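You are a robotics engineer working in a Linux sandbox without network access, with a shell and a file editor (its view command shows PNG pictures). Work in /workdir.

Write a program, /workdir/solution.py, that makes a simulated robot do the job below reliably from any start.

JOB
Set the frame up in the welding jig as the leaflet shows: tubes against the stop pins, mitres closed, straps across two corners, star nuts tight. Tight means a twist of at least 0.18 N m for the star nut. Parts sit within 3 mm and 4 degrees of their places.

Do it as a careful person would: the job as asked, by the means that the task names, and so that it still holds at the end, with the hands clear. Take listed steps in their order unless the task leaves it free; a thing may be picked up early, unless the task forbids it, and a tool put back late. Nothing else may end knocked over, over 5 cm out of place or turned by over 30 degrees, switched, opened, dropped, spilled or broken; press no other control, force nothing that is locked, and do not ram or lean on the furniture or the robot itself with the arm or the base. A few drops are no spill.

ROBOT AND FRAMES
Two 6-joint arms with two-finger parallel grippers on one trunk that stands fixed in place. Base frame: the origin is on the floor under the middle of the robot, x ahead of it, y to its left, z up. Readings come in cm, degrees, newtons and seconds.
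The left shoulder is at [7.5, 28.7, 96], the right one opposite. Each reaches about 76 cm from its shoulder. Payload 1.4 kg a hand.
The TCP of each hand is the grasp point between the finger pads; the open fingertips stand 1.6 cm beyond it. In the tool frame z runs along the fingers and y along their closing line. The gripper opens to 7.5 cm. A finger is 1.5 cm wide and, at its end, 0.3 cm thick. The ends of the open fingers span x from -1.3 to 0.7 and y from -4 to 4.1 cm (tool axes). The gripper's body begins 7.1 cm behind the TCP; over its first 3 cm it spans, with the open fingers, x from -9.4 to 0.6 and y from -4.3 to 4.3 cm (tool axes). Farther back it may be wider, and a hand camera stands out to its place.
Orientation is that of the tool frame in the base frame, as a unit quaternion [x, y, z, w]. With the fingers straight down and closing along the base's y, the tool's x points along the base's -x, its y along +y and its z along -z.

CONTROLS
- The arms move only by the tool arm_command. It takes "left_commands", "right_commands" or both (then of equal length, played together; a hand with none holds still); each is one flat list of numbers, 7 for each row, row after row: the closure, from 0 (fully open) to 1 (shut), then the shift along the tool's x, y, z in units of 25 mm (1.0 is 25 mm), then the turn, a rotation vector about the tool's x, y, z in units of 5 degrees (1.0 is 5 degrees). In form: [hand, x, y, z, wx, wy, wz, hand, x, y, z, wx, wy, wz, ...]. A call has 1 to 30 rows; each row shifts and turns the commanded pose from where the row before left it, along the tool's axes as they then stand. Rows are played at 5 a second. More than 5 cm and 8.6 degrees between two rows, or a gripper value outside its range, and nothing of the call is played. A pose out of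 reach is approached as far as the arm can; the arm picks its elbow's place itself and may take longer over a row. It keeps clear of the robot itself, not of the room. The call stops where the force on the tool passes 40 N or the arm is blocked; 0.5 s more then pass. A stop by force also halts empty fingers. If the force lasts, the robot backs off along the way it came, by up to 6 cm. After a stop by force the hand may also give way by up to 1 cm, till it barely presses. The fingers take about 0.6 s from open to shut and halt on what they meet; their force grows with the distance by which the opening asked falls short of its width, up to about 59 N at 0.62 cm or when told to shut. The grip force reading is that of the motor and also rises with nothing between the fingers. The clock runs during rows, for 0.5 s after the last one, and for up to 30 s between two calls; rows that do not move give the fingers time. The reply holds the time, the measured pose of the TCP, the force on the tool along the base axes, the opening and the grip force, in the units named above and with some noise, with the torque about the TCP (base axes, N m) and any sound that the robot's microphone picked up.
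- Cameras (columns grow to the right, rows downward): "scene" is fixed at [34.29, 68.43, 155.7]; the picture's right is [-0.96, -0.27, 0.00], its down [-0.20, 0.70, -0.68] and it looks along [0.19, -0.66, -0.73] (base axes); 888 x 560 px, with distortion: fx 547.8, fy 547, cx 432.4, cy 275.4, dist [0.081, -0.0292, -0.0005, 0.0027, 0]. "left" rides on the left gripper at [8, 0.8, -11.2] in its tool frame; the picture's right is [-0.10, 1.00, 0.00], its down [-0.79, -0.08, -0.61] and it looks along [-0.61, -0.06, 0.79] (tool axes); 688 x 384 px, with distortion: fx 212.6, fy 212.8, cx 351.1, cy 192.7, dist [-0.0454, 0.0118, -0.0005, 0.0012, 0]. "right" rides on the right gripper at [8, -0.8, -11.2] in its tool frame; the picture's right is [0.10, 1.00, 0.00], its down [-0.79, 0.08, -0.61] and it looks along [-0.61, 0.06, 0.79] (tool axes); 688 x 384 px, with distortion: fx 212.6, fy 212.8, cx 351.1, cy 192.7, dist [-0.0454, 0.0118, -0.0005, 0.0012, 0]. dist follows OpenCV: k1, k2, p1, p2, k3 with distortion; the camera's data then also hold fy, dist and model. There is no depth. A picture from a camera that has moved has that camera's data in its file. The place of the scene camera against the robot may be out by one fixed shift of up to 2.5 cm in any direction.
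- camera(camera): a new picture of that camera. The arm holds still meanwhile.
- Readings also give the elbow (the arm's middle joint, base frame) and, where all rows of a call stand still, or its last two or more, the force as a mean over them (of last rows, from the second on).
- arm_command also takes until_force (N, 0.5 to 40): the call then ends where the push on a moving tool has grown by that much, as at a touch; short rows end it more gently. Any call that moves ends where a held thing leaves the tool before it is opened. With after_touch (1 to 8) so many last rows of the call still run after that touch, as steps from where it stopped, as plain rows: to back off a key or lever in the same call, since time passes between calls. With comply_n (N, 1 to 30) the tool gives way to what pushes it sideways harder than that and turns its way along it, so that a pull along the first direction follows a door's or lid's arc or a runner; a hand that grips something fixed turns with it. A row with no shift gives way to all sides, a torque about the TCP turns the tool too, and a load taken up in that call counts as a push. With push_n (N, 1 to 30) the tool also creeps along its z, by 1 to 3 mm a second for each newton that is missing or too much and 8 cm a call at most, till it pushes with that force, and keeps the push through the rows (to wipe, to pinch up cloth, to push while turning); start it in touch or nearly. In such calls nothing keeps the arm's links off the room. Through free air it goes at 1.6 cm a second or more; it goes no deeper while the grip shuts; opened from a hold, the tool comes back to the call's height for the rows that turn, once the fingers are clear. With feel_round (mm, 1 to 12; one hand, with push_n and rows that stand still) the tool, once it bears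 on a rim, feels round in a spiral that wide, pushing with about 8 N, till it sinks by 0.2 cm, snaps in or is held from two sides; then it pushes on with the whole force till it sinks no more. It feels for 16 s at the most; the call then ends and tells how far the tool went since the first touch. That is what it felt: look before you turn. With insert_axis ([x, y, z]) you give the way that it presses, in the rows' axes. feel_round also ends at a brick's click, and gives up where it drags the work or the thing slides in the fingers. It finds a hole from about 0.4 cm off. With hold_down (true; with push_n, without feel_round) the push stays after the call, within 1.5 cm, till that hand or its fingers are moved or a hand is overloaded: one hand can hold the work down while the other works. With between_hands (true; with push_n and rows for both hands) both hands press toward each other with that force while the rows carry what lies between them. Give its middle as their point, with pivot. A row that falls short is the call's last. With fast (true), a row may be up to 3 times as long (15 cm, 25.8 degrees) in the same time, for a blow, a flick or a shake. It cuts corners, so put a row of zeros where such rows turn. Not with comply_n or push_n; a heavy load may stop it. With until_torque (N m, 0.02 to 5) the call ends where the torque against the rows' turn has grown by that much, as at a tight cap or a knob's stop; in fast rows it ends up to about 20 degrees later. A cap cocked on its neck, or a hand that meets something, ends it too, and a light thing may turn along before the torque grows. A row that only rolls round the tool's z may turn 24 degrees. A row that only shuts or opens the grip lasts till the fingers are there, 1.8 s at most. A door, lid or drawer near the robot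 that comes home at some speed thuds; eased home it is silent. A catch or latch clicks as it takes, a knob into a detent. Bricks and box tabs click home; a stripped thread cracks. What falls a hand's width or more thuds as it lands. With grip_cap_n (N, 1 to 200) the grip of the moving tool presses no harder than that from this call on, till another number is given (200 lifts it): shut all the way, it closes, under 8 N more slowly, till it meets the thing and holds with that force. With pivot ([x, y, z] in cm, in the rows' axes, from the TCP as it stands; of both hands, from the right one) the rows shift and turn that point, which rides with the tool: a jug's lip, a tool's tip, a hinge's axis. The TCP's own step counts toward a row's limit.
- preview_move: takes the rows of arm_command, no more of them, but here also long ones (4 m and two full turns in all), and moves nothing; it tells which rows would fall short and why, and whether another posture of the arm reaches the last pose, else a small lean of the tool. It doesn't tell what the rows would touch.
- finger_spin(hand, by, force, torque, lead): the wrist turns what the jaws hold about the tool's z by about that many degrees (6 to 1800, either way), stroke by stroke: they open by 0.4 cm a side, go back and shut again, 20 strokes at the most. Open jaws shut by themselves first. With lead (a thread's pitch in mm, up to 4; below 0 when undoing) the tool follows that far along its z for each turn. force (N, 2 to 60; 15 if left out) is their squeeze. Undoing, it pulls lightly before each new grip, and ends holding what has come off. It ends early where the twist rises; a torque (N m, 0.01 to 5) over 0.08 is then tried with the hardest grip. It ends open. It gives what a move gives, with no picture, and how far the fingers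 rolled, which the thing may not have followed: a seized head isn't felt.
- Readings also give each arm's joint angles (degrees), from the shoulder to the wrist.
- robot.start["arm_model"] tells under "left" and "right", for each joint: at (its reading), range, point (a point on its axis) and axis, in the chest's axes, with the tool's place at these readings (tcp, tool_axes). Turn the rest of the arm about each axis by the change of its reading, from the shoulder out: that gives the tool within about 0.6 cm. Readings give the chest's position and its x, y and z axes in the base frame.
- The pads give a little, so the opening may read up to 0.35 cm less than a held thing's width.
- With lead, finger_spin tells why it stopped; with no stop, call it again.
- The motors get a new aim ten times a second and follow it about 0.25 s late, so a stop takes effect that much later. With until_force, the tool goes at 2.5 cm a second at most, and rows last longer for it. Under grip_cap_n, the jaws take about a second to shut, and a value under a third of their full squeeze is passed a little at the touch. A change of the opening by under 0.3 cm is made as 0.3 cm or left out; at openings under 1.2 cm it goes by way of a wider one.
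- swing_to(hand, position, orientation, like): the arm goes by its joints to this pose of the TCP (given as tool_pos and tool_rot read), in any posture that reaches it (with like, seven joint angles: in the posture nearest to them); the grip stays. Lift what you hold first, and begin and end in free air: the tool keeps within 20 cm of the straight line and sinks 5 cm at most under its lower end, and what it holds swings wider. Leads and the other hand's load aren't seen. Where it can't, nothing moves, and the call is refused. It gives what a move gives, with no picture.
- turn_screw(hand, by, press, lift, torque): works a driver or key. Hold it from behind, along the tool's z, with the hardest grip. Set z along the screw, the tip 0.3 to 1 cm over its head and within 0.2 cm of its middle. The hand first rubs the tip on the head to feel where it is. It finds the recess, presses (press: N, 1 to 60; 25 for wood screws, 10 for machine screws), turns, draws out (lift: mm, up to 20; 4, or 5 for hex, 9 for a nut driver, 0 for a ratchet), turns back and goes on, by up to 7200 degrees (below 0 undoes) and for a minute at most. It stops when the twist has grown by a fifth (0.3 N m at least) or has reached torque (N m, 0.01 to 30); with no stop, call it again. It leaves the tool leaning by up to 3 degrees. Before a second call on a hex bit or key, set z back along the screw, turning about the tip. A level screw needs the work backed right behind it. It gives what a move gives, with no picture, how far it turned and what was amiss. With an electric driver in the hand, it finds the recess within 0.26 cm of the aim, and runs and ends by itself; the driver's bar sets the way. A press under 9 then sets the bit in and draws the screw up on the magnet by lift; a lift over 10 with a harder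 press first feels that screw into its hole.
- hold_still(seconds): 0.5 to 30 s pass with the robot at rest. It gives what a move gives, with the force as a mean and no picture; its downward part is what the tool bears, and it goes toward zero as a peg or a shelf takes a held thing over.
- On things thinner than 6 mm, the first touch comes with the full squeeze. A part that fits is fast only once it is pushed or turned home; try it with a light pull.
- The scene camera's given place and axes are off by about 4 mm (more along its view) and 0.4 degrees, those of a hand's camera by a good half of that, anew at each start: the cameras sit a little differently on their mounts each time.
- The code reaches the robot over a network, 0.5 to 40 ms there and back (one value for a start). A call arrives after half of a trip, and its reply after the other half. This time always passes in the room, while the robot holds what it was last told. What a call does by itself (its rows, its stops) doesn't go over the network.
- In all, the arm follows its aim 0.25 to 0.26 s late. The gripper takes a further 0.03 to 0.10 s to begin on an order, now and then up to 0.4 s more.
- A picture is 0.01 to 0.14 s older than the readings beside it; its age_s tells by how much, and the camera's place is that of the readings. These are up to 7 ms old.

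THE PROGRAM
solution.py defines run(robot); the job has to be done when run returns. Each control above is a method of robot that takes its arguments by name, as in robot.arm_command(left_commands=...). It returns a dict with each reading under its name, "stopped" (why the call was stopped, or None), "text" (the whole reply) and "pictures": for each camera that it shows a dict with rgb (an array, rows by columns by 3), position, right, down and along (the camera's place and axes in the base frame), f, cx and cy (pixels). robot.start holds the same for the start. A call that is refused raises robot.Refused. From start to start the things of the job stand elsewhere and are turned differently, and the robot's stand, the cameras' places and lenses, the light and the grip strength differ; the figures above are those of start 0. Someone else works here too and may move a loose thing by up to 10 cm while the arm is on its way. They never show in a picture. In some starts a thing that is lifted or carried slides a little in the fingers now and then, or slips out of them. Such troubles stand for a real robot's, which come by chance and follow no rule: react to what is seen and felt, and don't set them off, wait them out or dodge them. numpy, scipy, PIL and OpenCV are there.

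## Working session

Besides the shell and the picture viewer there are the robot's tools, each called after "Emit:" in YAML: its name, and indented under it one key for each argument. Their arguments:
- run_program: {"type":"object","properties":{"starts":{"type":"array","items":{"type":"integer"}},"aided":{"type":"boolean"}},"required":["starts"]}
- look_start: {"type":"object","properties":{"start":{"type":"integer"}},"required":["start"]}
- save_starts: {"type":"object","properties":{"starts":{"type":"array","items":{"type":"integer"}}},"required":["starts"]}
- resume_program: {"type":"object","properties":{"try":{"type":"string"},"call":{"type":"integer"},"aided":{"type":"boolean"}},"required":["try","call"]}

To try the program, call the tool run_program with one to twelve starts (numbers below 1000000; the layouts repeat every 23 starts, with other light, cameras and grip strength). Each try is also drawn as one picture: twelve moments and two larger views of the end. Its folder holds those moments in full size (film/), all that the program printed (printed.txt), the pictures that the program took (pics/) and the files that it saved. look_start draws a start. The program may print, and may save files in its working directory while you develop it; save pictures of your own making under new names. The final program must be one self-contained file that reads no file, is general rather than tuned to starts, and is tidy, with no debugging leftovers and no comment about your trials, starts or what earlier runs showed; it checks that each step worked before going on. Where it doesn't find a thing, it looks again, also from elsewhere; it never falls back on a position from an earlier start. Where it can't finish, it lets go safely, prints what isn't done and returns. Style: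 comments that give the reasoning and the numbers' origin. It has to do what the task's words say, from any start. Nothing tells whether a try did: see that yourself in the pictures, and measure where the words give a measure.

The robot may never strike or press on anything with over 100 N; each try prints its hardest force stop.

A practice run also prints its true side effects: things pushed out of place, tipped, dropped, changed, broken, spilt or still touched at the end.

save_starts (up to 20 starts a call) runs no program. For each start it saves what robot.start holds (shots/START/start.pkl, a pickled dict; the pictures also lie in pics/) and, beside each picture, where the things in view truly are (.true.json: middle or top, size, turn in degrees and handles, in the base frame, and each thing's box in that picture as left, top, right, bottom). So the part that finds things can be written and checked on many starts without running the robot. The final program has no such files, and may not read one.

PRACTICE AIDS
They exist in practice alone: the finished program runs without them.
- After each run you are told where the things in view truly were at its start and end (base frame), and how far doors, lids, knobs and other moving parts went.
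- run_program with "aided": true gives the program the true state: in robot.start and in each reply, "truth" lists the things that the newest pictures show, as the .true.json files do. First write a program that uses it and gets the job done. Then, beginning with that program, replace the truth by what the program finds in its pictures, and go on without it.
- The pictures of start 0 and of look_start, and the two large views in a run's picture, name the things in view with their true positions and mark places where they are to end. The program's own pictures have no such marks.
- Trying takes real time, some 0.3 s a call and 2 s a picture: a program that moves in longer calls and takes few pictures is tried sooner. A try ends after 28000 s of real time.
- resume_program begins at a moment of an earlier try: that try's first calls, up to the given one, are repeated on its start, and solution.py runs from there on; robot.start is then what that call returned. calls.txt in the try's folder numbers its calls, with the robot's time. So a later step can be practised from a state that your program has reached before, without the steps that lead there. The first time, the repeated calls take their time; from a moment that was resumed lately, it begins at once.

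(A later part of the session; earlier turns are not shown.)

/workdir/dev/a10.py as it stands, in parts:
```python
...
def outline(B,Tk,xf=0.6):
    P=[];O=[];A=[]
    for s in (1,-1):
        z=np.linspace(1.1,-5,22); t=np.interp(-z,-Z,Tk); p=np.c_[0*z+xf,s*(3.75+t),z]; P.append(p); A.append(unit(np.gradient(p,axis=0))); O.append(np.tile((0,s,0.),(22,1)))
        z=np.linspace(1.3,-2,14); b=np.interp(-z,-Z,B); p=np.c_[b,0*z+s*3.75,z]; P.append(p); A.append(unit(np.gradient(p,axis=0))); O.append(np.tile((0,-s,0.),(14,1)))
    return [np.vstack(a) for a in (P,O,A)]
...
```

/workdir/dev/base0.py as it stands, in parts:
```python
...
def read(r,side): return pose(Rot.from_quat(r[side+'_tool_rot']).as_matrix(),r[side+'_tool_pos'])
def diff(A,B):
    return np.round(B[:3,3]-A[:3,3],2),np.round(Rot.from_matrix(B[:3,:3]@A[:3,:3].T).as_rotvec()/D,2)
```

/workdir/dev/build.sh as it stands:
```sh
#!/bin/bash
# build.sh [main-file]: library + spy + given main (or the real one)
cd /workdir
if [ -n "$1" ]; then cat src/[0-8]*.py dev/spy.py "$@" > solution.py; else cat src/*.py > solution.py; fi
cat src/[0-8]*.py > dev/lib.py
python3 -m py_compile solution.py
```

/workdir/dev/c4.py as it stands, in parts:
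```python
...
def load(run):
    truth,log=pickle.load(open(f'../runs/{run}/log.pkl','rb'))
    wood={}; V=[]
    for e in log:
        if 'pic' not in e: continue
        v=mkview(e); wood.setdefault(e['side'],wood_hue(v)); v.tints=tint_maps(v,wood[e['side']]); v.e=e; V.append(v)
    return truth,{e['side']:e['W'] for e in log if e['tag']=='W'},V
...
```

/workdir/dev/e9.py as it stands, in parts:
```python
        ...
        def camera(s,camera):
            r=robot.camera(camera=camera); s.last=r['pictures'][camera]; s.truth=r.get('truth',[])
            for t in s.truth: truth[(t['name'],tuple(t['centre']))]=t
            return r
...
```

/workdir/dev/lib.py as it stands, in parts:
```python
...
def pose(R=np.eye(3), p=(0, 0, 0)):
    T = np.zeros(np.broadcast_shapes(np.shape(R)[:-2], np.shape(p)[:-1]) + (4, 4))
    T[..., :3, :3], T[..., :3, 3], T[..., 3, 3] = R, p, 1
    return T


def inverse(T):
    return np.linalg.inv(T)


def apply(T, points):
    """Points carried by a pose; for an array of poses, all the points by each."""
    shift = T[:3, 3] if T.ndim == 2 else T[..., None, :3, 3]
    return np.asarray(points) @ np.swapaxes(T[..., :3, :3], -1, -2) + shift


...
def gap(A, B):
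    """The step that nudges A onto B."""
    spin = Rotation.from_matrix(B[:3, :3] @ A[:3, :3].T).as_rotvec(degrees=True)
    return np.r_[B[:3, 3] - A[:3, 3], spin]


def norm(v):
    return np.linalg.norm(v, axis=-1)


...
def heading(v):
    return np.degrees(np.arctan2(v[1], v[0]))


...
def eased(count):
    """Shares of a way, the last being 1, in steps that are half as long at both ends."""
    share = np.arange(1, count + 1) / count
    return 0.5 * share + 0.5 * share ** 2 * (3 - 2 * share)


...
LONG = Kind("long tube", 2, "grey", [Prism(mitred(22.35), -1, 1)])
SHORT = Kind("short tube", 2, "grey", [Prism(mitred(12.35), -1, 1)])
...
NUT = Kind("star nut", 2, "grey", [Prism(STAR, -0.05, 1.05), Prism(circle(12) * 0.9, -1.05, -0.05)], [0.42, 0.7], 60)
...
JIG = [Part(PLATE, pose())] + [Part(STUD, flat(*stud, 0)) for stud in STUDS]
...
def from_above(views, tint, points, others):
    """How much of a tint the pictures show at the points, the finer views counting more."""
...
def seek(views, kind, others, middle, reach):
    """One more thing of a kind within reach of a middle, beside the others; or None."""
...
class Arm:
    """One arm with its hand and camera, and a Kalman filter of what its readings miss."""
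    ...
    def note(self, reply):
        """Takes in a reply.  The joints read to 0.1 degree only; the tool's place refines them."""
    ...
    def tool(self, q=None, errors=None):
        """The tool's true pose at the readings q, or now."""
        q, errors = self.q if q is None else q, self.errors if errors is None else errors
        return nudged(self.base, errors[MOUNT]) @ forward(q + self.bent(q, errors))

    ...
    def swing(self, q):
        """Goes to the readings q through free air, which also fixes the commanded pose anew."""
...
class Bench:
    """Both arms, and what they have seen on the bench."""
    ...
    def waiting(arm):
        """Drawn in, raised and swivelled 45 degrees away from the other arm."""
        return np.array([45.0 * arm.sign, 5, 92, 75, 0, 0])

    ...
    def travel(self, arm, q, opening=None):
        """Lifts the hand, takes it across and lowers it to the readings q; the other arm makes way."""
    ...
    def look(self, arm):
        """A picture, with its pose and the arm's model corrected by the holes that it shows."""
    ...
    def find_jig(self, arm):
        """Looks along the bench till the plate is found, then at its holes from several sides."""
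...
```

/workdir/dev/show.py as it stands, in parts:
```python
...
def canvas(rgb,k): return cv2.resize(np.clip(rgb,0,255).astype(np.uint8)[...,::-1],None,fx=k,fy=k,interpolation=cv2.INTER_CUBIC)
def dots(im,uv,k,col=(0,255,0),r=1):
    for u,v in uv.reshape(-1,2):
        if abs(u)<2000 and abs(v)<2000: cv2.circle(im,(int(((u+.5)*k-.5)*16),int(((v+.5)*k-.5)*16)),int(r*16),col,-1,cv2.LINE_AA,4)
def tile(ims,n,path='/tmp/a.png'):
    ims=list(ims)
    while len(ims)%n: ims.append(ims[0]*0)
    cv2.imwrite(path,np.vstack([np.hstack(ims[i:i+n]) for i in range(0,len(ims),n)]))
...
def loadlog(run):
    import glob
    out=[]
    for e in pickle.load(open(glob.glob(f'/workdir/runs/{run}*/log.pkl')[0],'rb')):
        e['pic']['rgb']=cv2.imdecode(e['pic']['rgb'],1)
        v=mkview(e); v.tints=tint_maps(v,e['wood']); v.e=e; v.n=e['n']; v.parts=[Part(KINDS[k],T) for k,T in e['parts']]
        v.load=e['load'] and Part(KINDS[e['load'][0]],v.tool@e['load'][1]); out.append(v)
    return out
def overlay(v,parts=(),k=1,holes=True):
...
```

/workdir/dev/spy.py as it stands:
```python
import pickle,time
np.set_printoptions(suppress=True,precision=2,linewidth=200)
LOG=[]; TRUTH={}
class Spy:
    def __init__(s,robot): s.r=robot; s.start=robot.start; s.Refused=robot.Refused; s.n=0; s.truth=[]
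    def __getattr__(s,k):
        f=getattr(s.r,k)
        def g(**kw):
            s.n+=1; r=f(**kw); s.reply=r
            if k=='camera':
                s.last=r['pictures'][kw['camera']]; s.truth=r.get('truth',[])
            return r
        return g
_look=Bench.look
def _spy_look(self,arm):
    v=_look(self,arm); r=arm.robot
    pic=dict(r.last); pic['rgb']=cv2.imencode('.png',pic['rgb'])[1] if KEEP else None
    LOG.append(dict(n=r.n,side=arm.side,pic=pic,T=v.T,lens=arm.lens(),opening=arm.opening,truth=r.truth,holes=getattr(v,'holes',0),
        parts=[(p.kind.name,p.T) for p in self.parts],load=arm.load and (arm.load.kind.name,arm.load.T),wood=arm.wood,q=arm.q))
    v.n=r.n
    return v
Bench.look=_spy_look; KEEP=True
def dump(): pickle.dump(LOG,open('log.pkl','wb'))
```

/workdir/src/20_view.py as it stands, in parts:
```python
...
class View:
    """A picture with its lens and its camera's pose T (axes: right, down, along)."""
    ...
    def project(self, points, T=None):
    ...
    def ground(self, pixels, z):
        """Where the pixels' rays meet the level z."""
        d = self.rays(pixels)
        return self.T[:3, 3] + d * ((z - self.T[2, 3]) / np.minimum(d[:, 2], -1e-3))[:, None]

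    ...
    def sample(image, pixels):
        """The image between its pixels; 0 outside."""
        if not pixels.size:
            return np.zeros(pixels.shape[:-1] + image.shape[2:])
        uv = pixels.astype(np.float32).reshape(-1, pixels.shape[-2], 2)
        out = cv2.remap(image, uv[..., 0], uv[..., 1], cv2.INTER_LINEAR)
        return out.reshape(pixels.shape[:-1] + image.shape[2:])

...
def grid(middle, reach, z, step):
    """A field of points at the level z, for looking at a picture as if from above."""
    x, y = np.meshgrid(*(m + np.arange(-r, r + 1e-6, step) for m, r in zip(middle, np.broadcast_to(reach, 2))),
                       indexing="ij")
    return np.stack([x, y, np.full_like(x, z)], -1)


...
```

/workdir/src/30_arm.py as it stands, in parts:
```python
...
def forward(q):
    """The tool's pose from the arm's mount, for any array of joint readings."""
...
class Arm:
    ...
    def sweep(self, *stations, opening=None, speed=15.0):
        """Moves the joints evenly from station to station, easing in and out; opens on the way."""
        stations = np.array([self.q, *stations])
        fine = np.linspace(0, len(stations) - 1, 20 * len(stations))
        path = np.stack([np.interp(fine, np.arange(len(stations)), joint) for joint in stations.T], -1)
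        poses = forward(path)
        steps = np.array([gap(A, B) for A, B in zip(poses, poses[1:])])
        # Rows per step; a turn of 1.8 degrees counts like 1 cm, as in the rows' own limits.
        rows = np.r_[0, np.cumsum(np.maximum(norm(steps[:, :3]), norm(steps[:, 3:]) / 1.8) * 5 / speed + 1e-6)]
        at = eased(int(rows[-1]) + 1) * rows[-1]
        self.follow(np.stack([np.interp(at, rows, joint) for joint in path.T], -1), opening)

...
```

View /tmp/a.png

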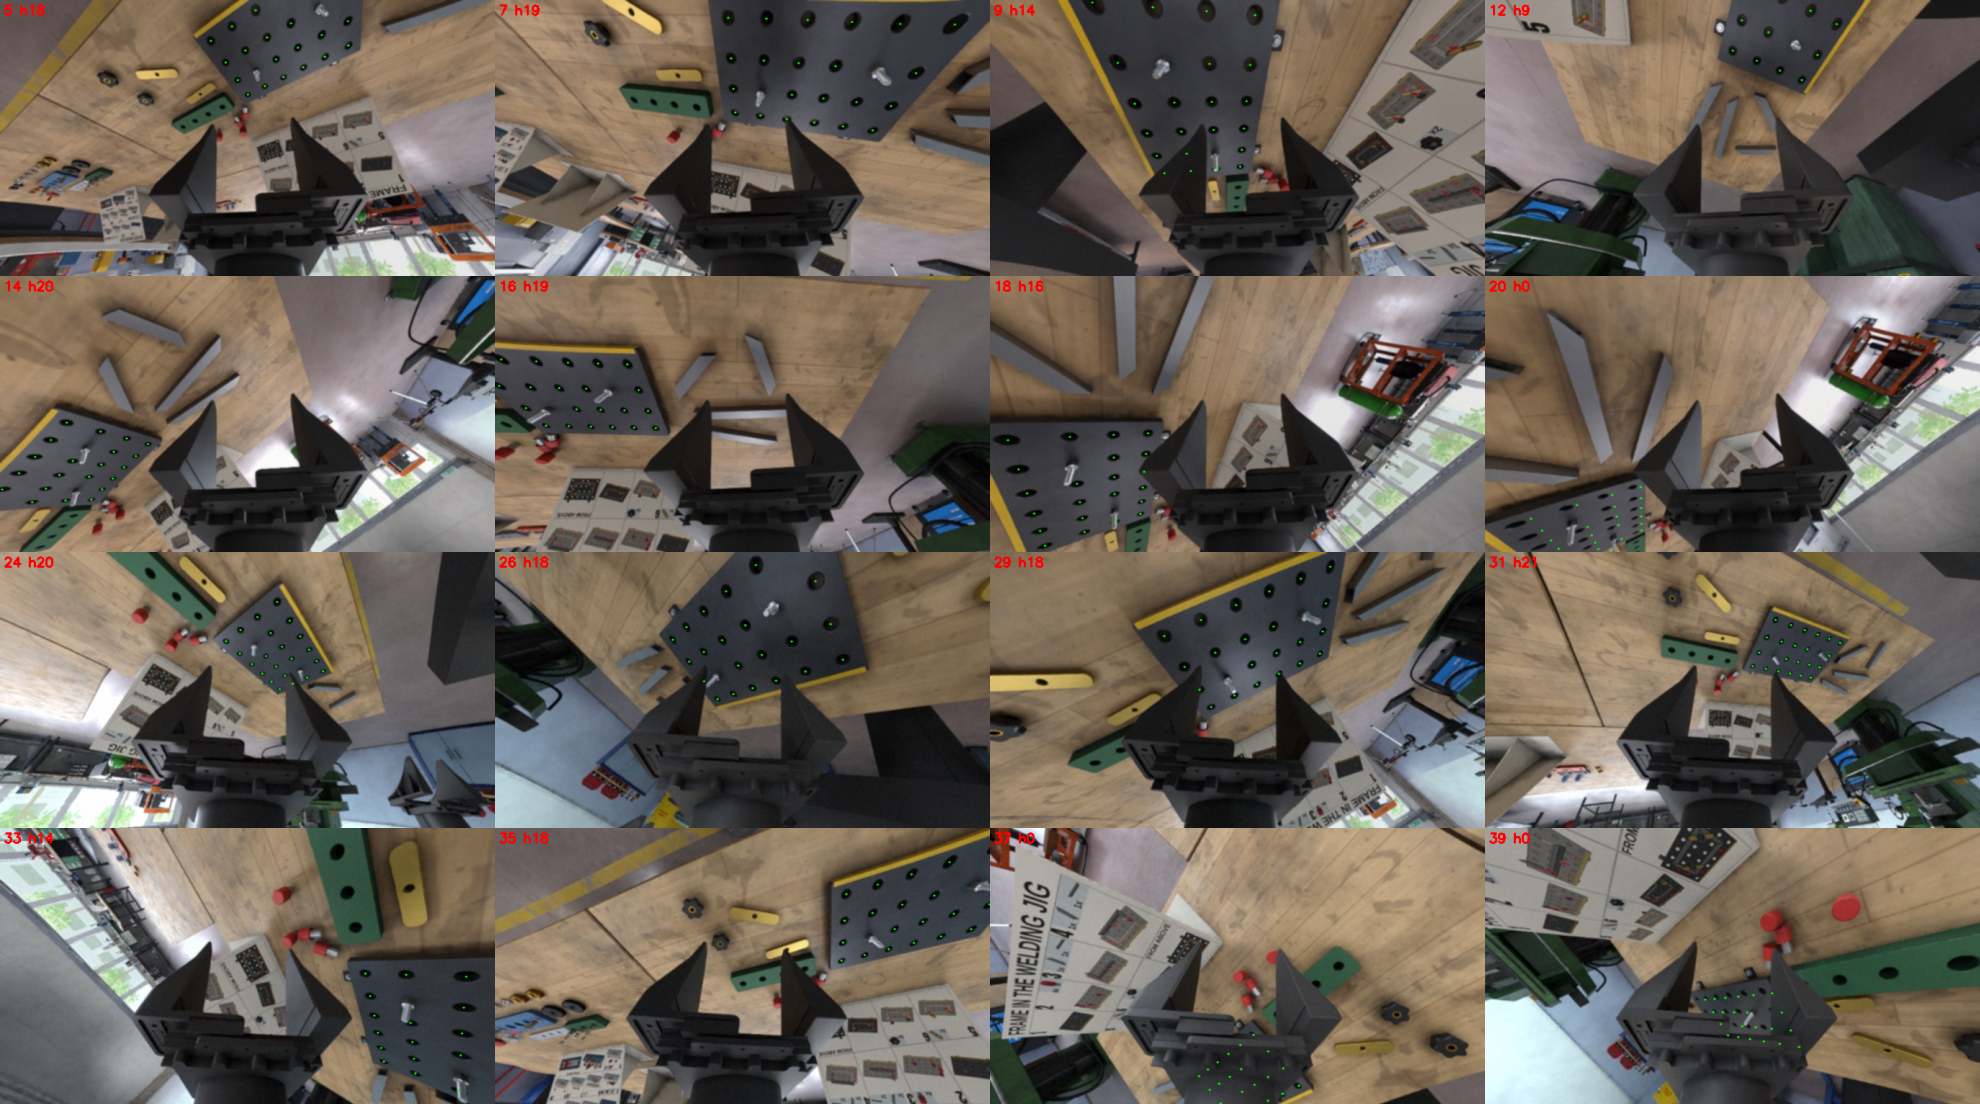

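```bash
cd /workdir/dev; python3 - <<'E'
from show import *
V=loadlog('016_start6')
g=grid((5,0),(27,58),2,0.125)
m=from_above(V,'grey',g,JIG)
bd=cv2.imread('../runs/016_start6/backdrop.png')
a=canvas(np.dstack([m]*3)*255,1)
t=[canvas(np.dstack([v.tints['grey']]*3)*255,1) for v in V if v.n in (14,20,35,37)]
top=np.zeros((max(a.shape[0],bd.shape[0]),688*3,3),np.uint8); top[:a.shape[0],:a.shape[1]]=a; top[:bd.shape[0],1000:1000+bd.shape[1]]=bd
cv2.imwrite('/tmp/a.png',np.vstack([top,np.hstack(t[:3])]))
print(V[0].e['wood'],V[-1].e['wood'])
E
```

```text
[0.17 0.23] [0.14 0.22]
```

View /tmp/a.png

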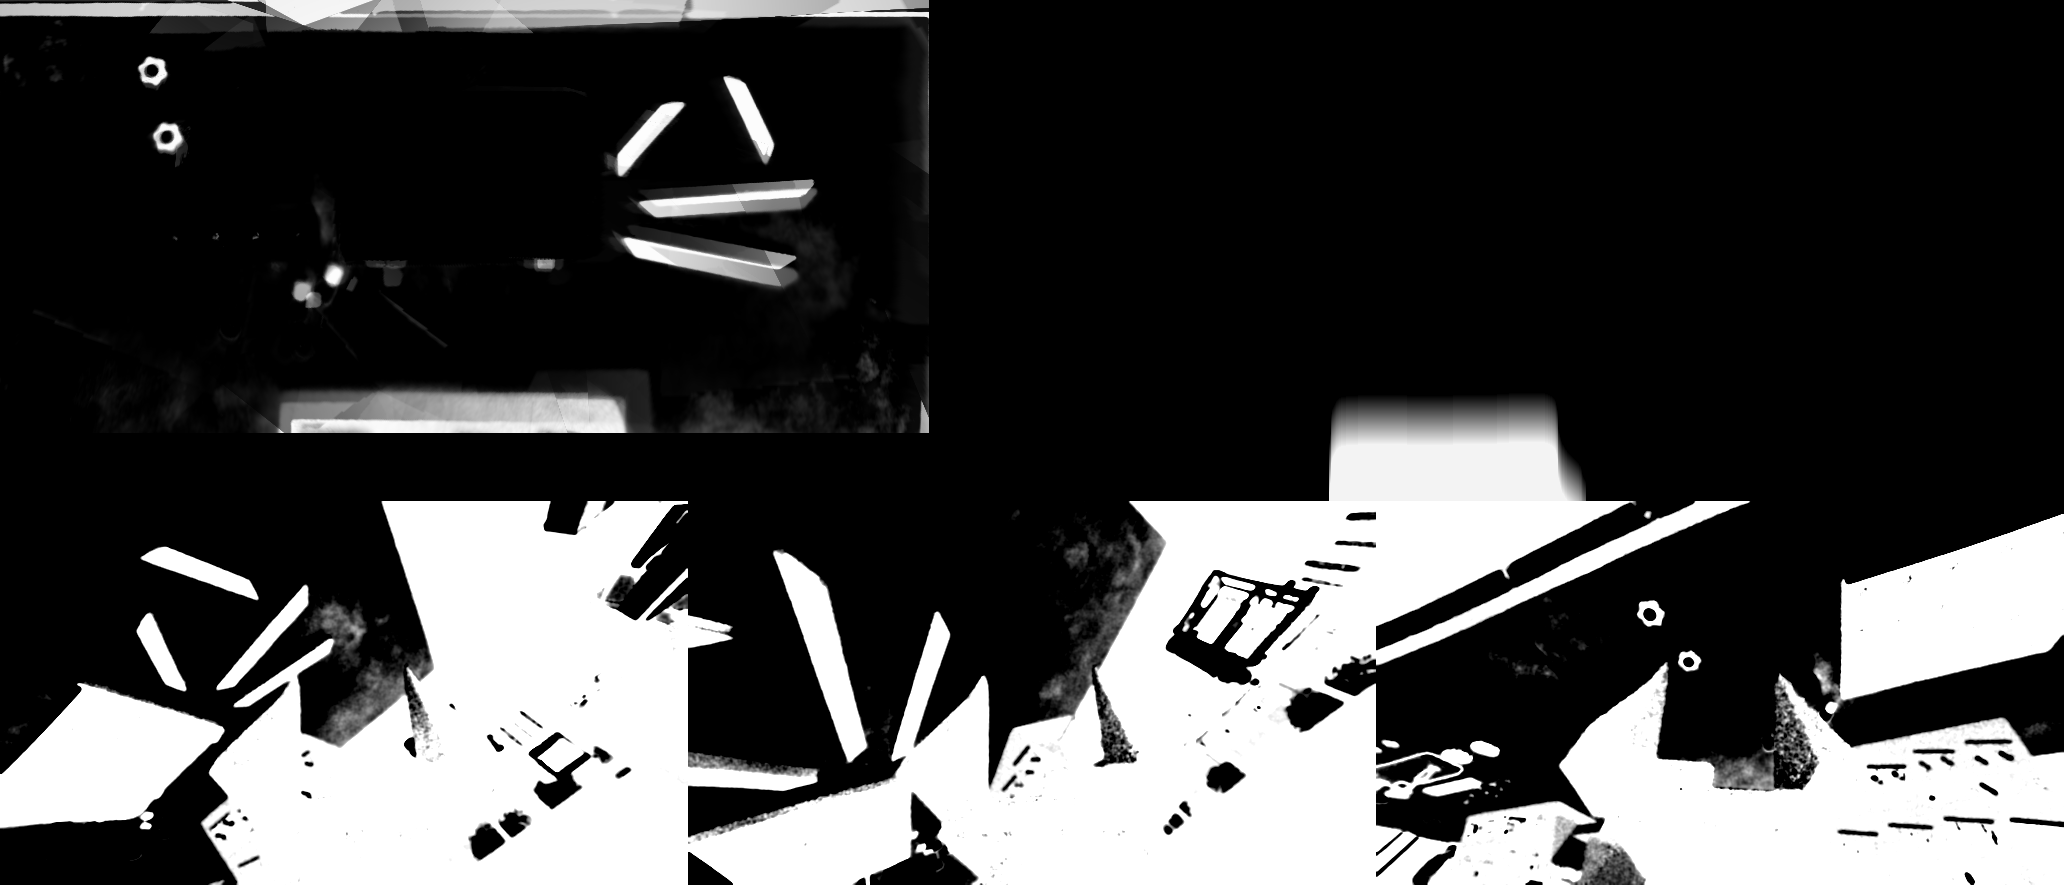

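```bash
cd /workdir/dev; python3 - <<'E'
from show import *
V=loadlog('016_start6')
for v in V:
    if v.n in (12,14,16,18,20):
        parts=[]
        for kind in (LONG,LONG,SHORT,SHORT):
            p=seek([v],kind,JIG+parts,(5,35),(22,22))
            if p: parts.append(p); print(v.n,kind.name,p.place,round(heading(p.T[:3,0]),1),round(p.fit,2))
print([t for t in V[4].e['truth'] if 'tube' in t['name']])
tile([overlay(v,(),2) for v in V if v.n in (18,20)],1)
E
sed -n 14,24p ../runs/016_start6/calls.txt | cut -c1-200
```

```text
12 long tube [ 3.39 33.13  1.02] 94.0 0.94
12 long tube [10.65 29.65  1.  ] 78.5 0.84
12 short tube [-5.17 22.79  1.  ] -42.0 0.91
12 short tube [-7.48 36.09  1.  ] -154.6 0.84
14 long tube [ 3.47 32.99  1.04] 94.0 0.87
14 long tube [10.96 30.51  1.01] 78.6 0.82
14 short tube [-5.16 22.67  1.02] -42.1 0.92
14 short tube [-7.36 35.89  1.02] -154.5 0.89
16 long tube [-11.81  33.78   1.01] -154.5 0.56
16 long tube [-8.81 25.98  1.  ] -41.9 0.5
16 short tube [ 3.65 31.08  1.01] -86.2 0.77
16 short tube [10.83 29.81  1.01] -101.9 0.84
18 long tube [ 3.39 32.89  1.02] 94.0 0.92
18 long tube [10.83 30.5   1.03] 78.7 0.87
18 short tube [-3.87 21.47  1.01] 138.2 0.64
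20 long tube [ 2.06 32.55  0.89] 93.6 0.8
20 long tube [ 9.   30.38  0.94] 79.1 0.71
20 short tube [-6.52 22.57  1.01] -40.4 0.82
20 short tube [25.14 18.25  0.99] 90.1 0.42
[{'name': 'long mitred tube', 'centre': [56.8, 51.0, 75.0], 'size': [22.3, 2.0, 2.0], 'yaw': -101.0, 'tilt': 0, 'foot_top_z': [74.0, 76.0]}, {'name': 'long mitred tube', 'centre': [49.4, 53.4, 75.0], 'size': [22.3, 2.0, 2.0], 'yaw': -86.0, 'tilt': 0, 'foot_top_z': [74.0, 76.0]}, {'name': 'short mitred tube', 'centre': [38.6, 56.3, 75.0], 'size': [12.3, 2.0, 2.0], 'yaw': 25.0, 'tilt': 0, 'foot_top_z': [74.0, 76.0]}, {'name': 'short mitred tube', 'centre': [40.8, 43.2, 75.0], 'size': [12.3, 2.0, 2.0], 'yaw': 138.0, 'tilt': 0, 'foot_top_z': [74.0, 76.0]}]
14 29.3 s camera
15 32.1 s arm_command
16 32.2 s camera
17 36.2 s arm_command
18 36.2 s camera
19 38.5 s arm_command
20 38.5 s camera
21 43.7 s arm_command
22 49.2 s arm_command
23 49.2 s camera
24 49.5 s camera
```

View /tmp/a.png

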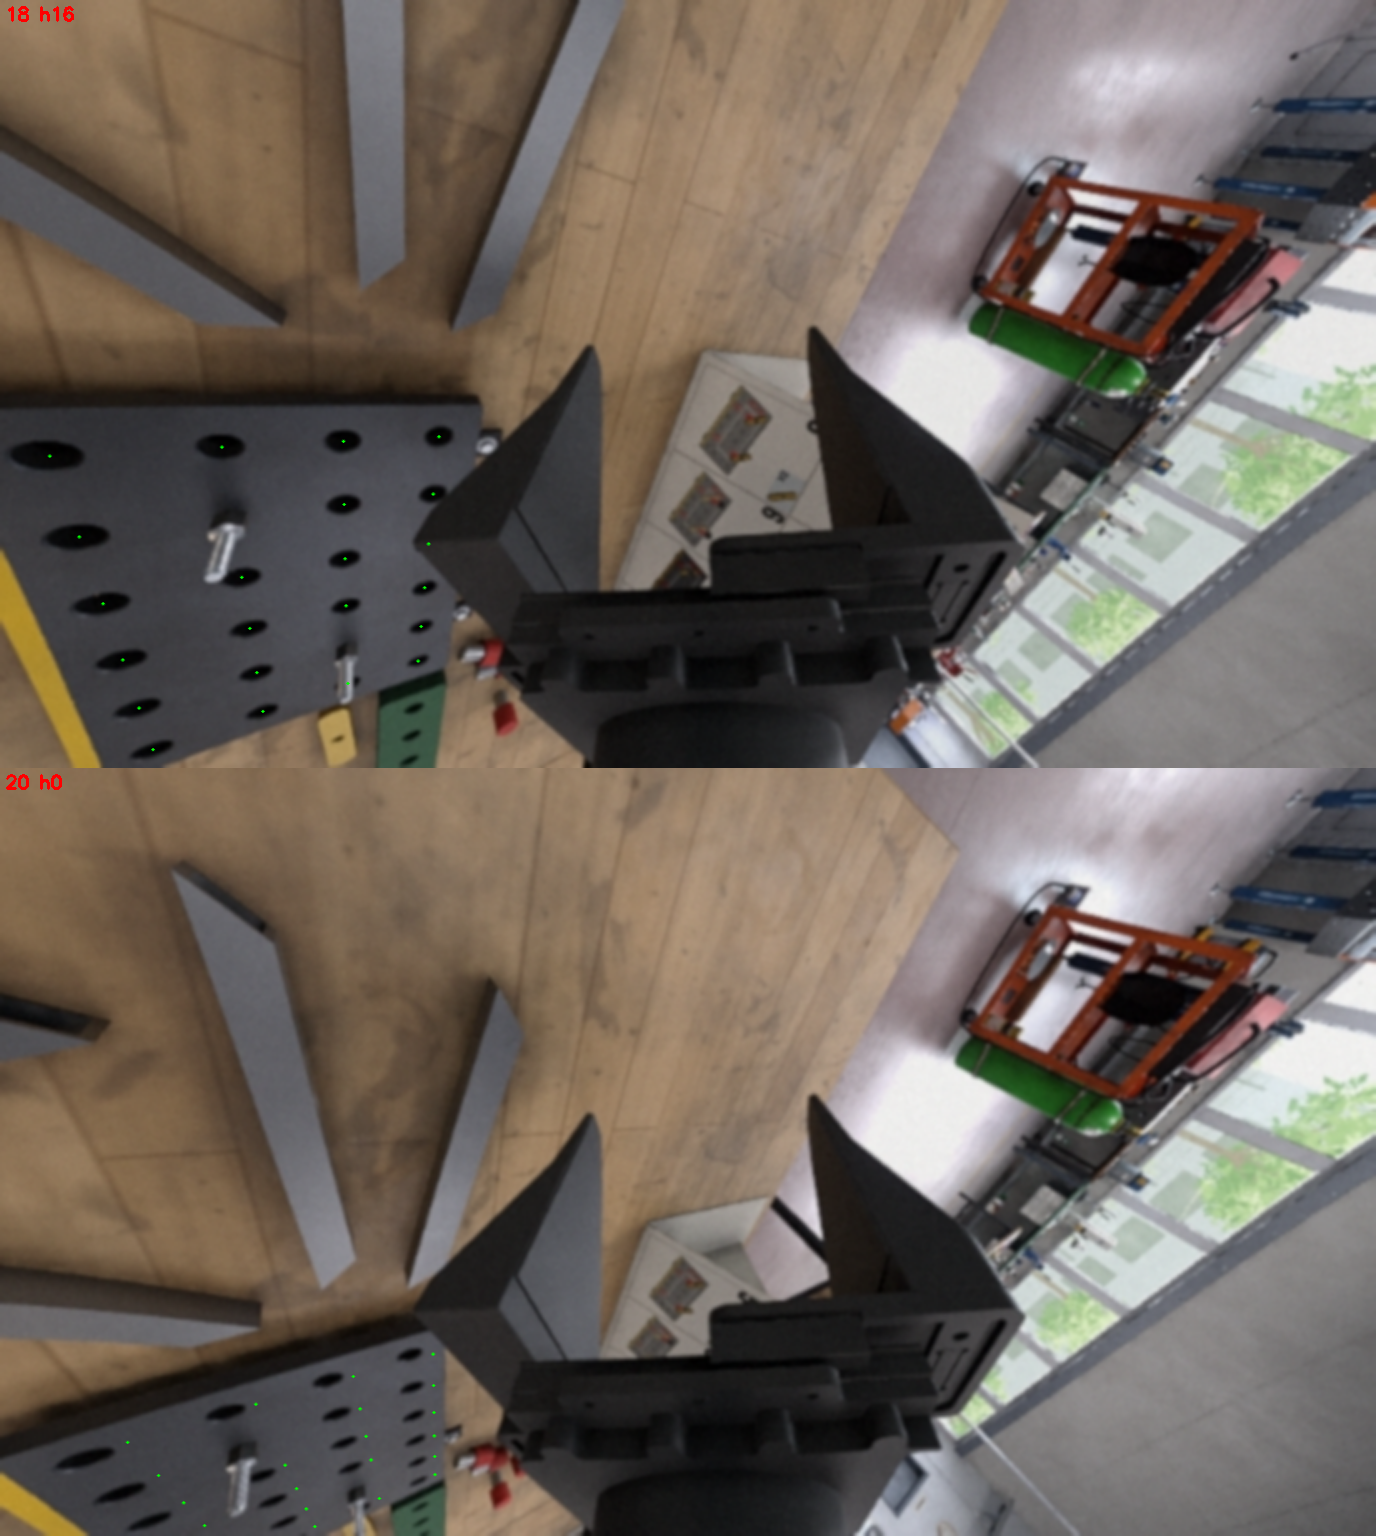

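```bash
cd /workdir; python3 - <<'E'
p='dev/spy.py'; s=open(p).read()
s=s.replace('''    v=_look(self,arm); r=arm.robot
''','''    pre=arm.tool(); q0=arm.q; v=_look(self,arm); r=arm.robot
    if CHAT: print(f'  [{r.n}] look {arm.side} holes {getattr(v,"holes",0)} corr',gap(pre,arm.tool()),'dq',abs(arm.q-q0).max().round(2),'age',r.last.get('age_s'))
''')
s+='''CHAT=True
_follow=Arm.follow
def _spy_follow(self,path,*a,**k):
    q0=self.q; r=_follow(self,path,*a,**k); miss=self.q-path[-1]
    if CHAT and abs(miss).max()>0.6: print(f'  [{self.robot.n}] miss',miss,'rows',len(path),'peak',abs(np.diff(np.r_[[q0],path],axis=0)).max(0).round(1))
    return r
Arm.follow=_spy_follow
'''
open(p,'w').write(s)
E
cat > dev/f2.py <<'E'
def run(robot):
    b=Bench(Spy(robot)); t0=time.process_time()
    try:
        for a in b.arms: a.swing(b.waiting(a))
        a=b.arms[0]; b.find_jig(a)
        for rep in range(2):
          for q in ([13,40,69,40,-3,77],[31,70,23,60,14,92],[20,60,40,50,-10,60],[0,66,30,47,14,-60]):
            b.travel(a,np.array(q,float)); b.look(a); q0=a.q
            a.note(a.robot.hold_still(seconds=1.0)); print('   moved',a.q-q0); b.look(a)
    finally: dump()
E
dev/build.sh dev/f2.py
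```

```text
(no output)
```

Emit:
run_program:
  starts: [6]

```text
start 6: the program ran to its end; ended at 55 s after 41 calls; force stops 0; side effects: none; picture: runs/017_start6/film.png
truly, at the start (base frame, cm): red stop pin middle [59.5, 3.7, 75.2], turned -117.0 degrees; red stop pin middle [61.5, -0.1, 75.2], turned 83.0 degrees; red stop pin middle [65.2, -0.4, 76.2], turned -84.0 degrees; red stop pin middle [63.0, -8.8, 76.2], turned 169.0 degrees; long mitred tube middle [56.8, 51.0, 75.0], turned -101.0 degrees; long mitred tube middle [49.4, 53.4, 75.0], turned -86.0 degrees; short mitred tube middle [38.6, 56.3, 75.0], turned 25.0 degrees; short mitred tube middle [40.8, 43.2, 75.0], turned 138.0 degrees; corner strap middle [38.0, -8.1, 74.5], turned -118.0 degrees; corner strap middle [47.7, -3.4, 74.5], turned -86.0 degrees; star nut middle [32.8, -18.5, 75.0], turned -44.0 degrees; star nut middle [41.1, -16.7, 75.0], turned -98.0 degrees; large gear wheel middle [47.5, -72.2, 74.8], turned -90.0 degrees
truly, at the end (base frame, cm): red stop pin middle [59.5, 3.7, 75.2], turned -117.0 degrees; red stop pin middle [61.5, -0.1, 75.2], turned 83.0 degrees; red stop pin middle [65.2, -0.4, 76.2], turned -84.0 degrees; red stop pin middle [63.0, -8.8, 76.2], turned 169.0 degrees; long mitred tube middle [56.8, 51.0, 75.0], turned -101.0 degrees; long mitred tube middle [49.4, 53.4, 75.0], turned -86.0 degrees; short mitred tube middle [38.6, 56.3, 75.0], turned 25.0 degrees; short mitred tube middle [40.8, 43.2, 75.0], turned 138.0 degrees; corner strap middle [38.0, -8.1, 74.5], turned -118.0 degrees; corner strap middle [47.7, -3.4, 74.5], turned -86.0 degrees; star nut middle [32.8, -18.5, 75.0], turned -44.0 degrees;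 star nut middle [41.1, -16.7, 75.0], turned -98.0 degrees; welding jig leaflet middle [84.2, 18.8, 87.3], turned -90.0 degrees; stop pin holder middle [53.5, -8.1, 75.2], turned -90.0 degrees; large gear wheel middle [47.5, -72.2, 74.8], turned -90.0 degrees; long gear shaft middle [56.5, -72.8, 78.3], turned -90.0 degrees
  0.66  0.35] rows 14 peak [6.2 1.7 2.4 0.2 0.  0. ]
  [5] look left holes 18 corr [-0.04  0.02 -0.04  0.02 -0.07 -0.01] dq 0.07 age 0.029
  [7] look left holes 20 corr [-0.05  0.08 -0.08  0.31  0.53  0.24] dq 0.17 age 0.031
  [9] look left holes 14 corr [ 0.12 -0.06 -0.07  0.16 -0.    0.08] dq 0.25 age 0.038
  [11] look left holes 17 corr [ 0.39 -0.13 -0.08 -0.33 -0.23  0.22] dq 0.12 age 0.042
   moved [ 0.01 -0.09  0.12 -0.02  0.09  0.03]
  [13] look left holes 17 corr [ 0.04  0.02 -0.02  0.06  0.03  0.06] dq 0.15 age 0.039
  [14] miss [ 0.06  2.47 -3.66  2.82  0.01 -0.  ] rows 6 peak [3.6 6.1 9.3 4.  3.5 3. ]
  [15] look left holes 0 corr [ 0.05  0.04  0.08  0.16 -0.13 -0.08] dq 0.12 age 0.054
   moved [ 0.04 -0.07  0.3  -0.43  0.15 -0.04]
  [17] look left holes 7 corr [-0.2  -0.05 -0.13 -0.02  0.24 -0.05] dq 0.11 age 0.031
  [18] miss [-0.03  0.15  2.   -0.43  0.02  0.  ] rows 6 peak [2.3 2.6 4.2 2.5 4.9 6.6]
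  [19] look left holes 4 corr [-0.11 -0.08 -0.17 -0.11  0.36 -0.14] dq 0.06 age 0.046
   moved [ 0.04  0.03 -1.05  0.06  0.03 -0.02]
  [21] look left holes 4 corr [ 0.16  0.01  0.22  0.09 -0.51  0.12] dq 0.04 age 0.033
  [22] miss [ 0.06  0.29 -0.61 -0.91 -0.79  0.5 ] rows 21 peak [1.2 0.3 0.7 0.2 1.4 7.2]
  [23] look left holes 0 corr [-0.02 -0.   -0.12  0.08  0.04 -0.06] dq 0.44 age 0.042
   moved [ 0.04  0.17 -0.44  0.29 -0.01 -0.01]
  [25] look left holes 0 corr [-0.01 -0.05 -0.04 -0.01 -0.02 -0.05] dq 0.44 age 0.052
  [27] look left holes 16 corr [ 0.1   0.08  0.13  0.08 -0.26  0.13] dq 0.13 age 0.039
   moved [ 0.02 -0.13  0.21 -0.12  0.07 -0.03]
  [29] look left holes 16 corr [0.03 0.02 0.02 0.08 0.04 0.01] dq 0.18 age 0.026
  [30] miss [-0.18  1.42 -3.42  1.45 -0.2  -0.09] rows 6 peak [3.7 6.2 9.4 4.2 3.5 3.1]
  [31] look left holes 0 corr [-0.02 -0.   -0.06  0.07  0.13 -0.08] dq 0.08 age 0.03
   moved [ 0.14 -0.08  0.44 -0.    0.07 -0.07]
  [33] look left holes 7 corr [-0.01 -0.01 -0.04  0.05  0.04 -0.06] dq 0.17 age 0.05
  [34] miss [ 0.13 -0.02  1.99 -0.1   0.41 -0.1 ] rows 6 peak [2.2 2.3 4.1 2.3 4.9 6.5]
  [35] look left holes 5 corr [ 0.06 -0.01  0.08  0.02 -0.18 -0.  ] dq 0.08 age 0.032
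   moved [-0.03  0.04 -0.35  0.02 -0.02 -0.08]
  [37] look left holes 4 corr [ 0.02  0.02  0.02  0.01 -0.04 -0.04] dq 0.07 age 0.042
  [39] look left holes 0 corr [-0.01  0.01 -0.17  0.13  0.03 -0.05] dq 0.55 age 0.051
   moved [ 0.06  0.47 -0.74  0.91  0.02 -0.04]
  [41] look left holes 0 corr [ 0.   -0.05 -0.01  0.03 -0.08 -0.05] dq 0.35 age 0.051
```

```bash
cd /workdir; python3 - <<'E'
p='src/30_arm.py'; s=open(p).read()
s=s.replace('''        rows = np.r_[0, np.cumsum(np.maximum(norm(steps[:, :3]), norm(steps[:, 3:]) / 1.8) * 5 / speed + 1e-6)]
        at = eased(int(rows[-1]) + 1) * rows[-1]
''','''        size = np.max([norm(steps[:, :3]), norm(steps[:, 3:]) / 1.8, abs(np.diff(path[:, :3], axis=0)).max(1) / 1.5], 0)
        rows = np.r_[0, np.cumsum(size * 5 / speed + 1e-6)]
        # Two rows at rest follow, since a picture is a little older than the readings beside it.
        at = np.r_[eased(int(rows[-1]) + 2), 1, 1] * rows[-1]
''')
open(p,'w').write(s)
E
cat > dev/f2.py <<'E'
def run(robot):
    global CHAT
    b=Bench(Spy(robot)); t0=time.process_time(); CHAT=False
    try:
        for a in b.arms: a.swing(b.waiting(a))
        a=b.arms[0]; b.find_jig(a)
        for q in ([13,40,69,40,-3,77],[31,70,23,60,14,92],[20,60,40,50,-10,60],[0,66,30,47,14,-60],[-20,45,70,70,-20,-100],[-30,50,80,30,20,10],[0,20,100,65,0,0]):
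            b.travel(a,np.array(q,float)); r=a.reply
            j=r['left_joint angles']; qq=np.array([-j[0],j[1],j[3],j[4],-(j[5]-90),-j[6]])
            Tr=inverse(a.mount)@pose(Rotation.from_quat(r['left_tool_rot']).as_matrix(),r['left_tool_pos'])
            p=a.robot.camera(camera='left')['pictures']['left']; Tc=inverse(a.mount)@View(p).T@inverse(a.camera)
            print(np.array(q),'joints-read',gap(Tr,forward(qq)),'cam-read',gap(Tr,Tc),'note-read',gap(Tr,forward(a.q))[:3],r['chest position'])
        print(p['position'],p['right'],r['left_tool_rot'],r['left_tool_pos'],j)
    finally: dump()
E
dev/build.sh dev/f2.py
```

```text
(no output)
```

Emit:
run_program:
  starts: [6]

```text
start 6: the program ran to its end; ended at 47 s after 24 calls; force stops 0; side effects: none; picture: runs/018_start6/film.png
truly, at the start (base frame, cm): red stop pin middle [59.5, 3.7, 75.2], turned -117.0 degrees; red stop pin middle [61.5, -0.1, 75.2], turned 83.0 degrees; red stop pin middle [65.2, -0.4, 76.2], turned -84.0 degrees; red stop pin middle [63.0, -8.8, 76.2], turned 169.0 degrees; long mitred tube middle [56.8, 51.0, 75.0], turned -101.0 degrees; long mitred tube middle [49.4, 53.4, 75.0], turned -86.0 degrees; short mitred tube middle [38.6, 56.3, 75.0], turned 25.0 degrees; short mitred tube middle [40.8, 43.2, 75.0], turned 138.0 degrees; corner strap middle [38.0, -8.1, 74.5], turned -118.0 degrees; corner strap middle [47.7, -3.4, 74.5], turned -86.0 degrees; star nut middle [32.8, -18.5, 75.0], turned -44.0 degrees; star nut middle [41.1, -16.7, 75.0], turned -98.0 degrees; large gear wheel middle [47.5, -72.2, 74.8], turned -90.0 degrees
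truly, at the end (base frame, cm): red stop pin middle [59.5, 3.7, 75.2], turned -117.0 degrees; red stop pin middle [61.5, -0.1, 75.2], turned 83.0 degrees; red stop pin middle [65.2, -0.4, 76.2], turned -84.0 degrees; red stop pin middle [63.0, -8.8, 76.2], turned 169.0 degrees; long mitred tube middle [56.8, 51.0, 75.0], turned -101.0 degrees; long mitred tube middle [49.4, 53.4, 75.0], turned -86.0 degrees; short mitred tube middle [38.6, 56.3, 75.0], turned 25.0 degrees; short mitred tube middle [40.8, 43.2, 75.0], turned 138.0 degrees; corner strap middle [38.0, -8.1, 74.5], turned -118.0 degrees; corner strap middle [47.7, -3.4, 74.5], turned -86.0 degrees; star nut middle [32.8, -18.5, 75.0], turned -44.0 degrees; star nut middle [41.1, -16.7, 75.0], turned -98.0 degrees; large gear wheel middle [47.5, -72.2, 74.8], turned -90.0 degrees; long gear shaft middle [56.5, -72.8, 78.3], turned -90.0 degrees; stop pin holder middle [53.5, -8.1, 75.2], turned -90.0 degrees
[13 40 69 40 -3 77] joints-read [ 0.    0.06  0.03 -0.   -0.08 -0.04] cam-read [-0.    0.03  0.   -0.01 -0.02 -0.05] note-read [0.   0.01 0.  ] [-0.02, -0.02, 96.03]
[31 70 23 60 14 92] joints-read [-0.03 -0.02 -0.02 -0.04  0.18  0.01] cam-read [ 0.05  0.03  0.06  0.1   0.06 -0.  ] note-read [-0.01 -0.01  0.  ] [-0.02, -0.02, 96.03]
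[ 20  60  40  50 -10  60] joints-read [ 0.02 -0.04  0.07  0.06 -0.04  0.01] cam-read [ 0.01 -0.02  0.02  0.06 -0.01  0.01] note-read [-0.   -0.01  0.01] [-0.02, -0.02, 96.03]
[  0  66  30  47  14 -60] joints-read [-0.02  0.05  0.05  0.14  0.04  0.05] cam-read [-0.04 -0.05 -0.01  0.18 -0.08 -0.11] note-read [-0.02  0.01  0.01] [-0.02, -0.02, 96.03]
[ -20   45   70   70  -20 -100] joints-read [ 0.02  0.01  0.03  0.01 -0.07  0.04] cam-read [ 0.01 -0.09 -0.03  0.04 -0.13 -0.04] note-read [0. 0. 0.] [-0.02, -0.02, 96.03]
[-30  50  80  30  20  10] joints-read [ 0.03 -0.02  0.09 -0.04 -0.07  0.07] cam-read [ 0.03  0.03 -0.04  0.07  0.02  0.01] note-read [-0.    0.    0.01] [-0.02, -0.02, 96.03]
[  0  20 100  65   0   0] joints-read [-0.03  0.    0.02  0.05  0.08  0.01] cam-read [-0.02  0.01  0.01  0.02  0.   -0.  ] note-read [-0.01  0.    0.01] [-0.02, -0.02, 96.03]
[ 27.76  30.41 101.94] [ 0.1   1.   -0.01] [0.001, 0.999, 0.0, -0.042] [34.72, 29.66, 90.15] [0.6, 19.8, 0.0, 100.4, 64.7, 90.0, 0.5]
```

```bash
cd /workdir/dev; python3 - <<'E'
from c4 import *
ims=[]
for run in ('009_start0','013_start6','013_start8','013_start20'):
    truth,W,V=load(run)
    for v in V:
        if v.e['tag']=='star nut':
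            c=v.ground([(351,100)],2)[0]
            p=seek([v],NUT,JIG,c[:2],7)
            if p is None: print('none'); continue
            print(p.place,p.fit)
            g=apply(p.T,grid((0,0),2.6,1.05,0.015).reshape(-1,3)).reshape(347,347,3)
            im=canvas(v.sample(v.rgb,v.project(g))*1.8,1)
            dots(im,(NUT.prisms[0].outline[:,::-1]+2.6)/0.015,1); ims.append(im)
            uv=v.project(p.place).astype(int); crop=np.pad(v.e['pic']['rgb'],((50,50),(50,50),(0,0)))[uv[1]+10:uv[1]+90,uv[0]+10:uv[0]+90]
            ims.append(cv2.resize(canvas(crop*1.8,1),(347,347),interpolation=cv2.INTER_CUBIC))
tile(ims,4)
E
```

```text
[-13.35 -35.22   1.05] 0.6262439839852225
[-10.89 -28.02   1.05] 0.44021986123489265
[-13.06 -39.03   1.07] 0.6087575185926684
[ -4.88 -37.13   1.06] 0.5867618922068254
[-10.61 -27.42   1.05] 0.6309362349857324
[  0.54 -34.75   1.05] 0.6278721907558751
[ -8.75 -39.62   1.05] 0.6679171112263751
[ -0.23 -29.67   1.07] 0.6382486134454326
```

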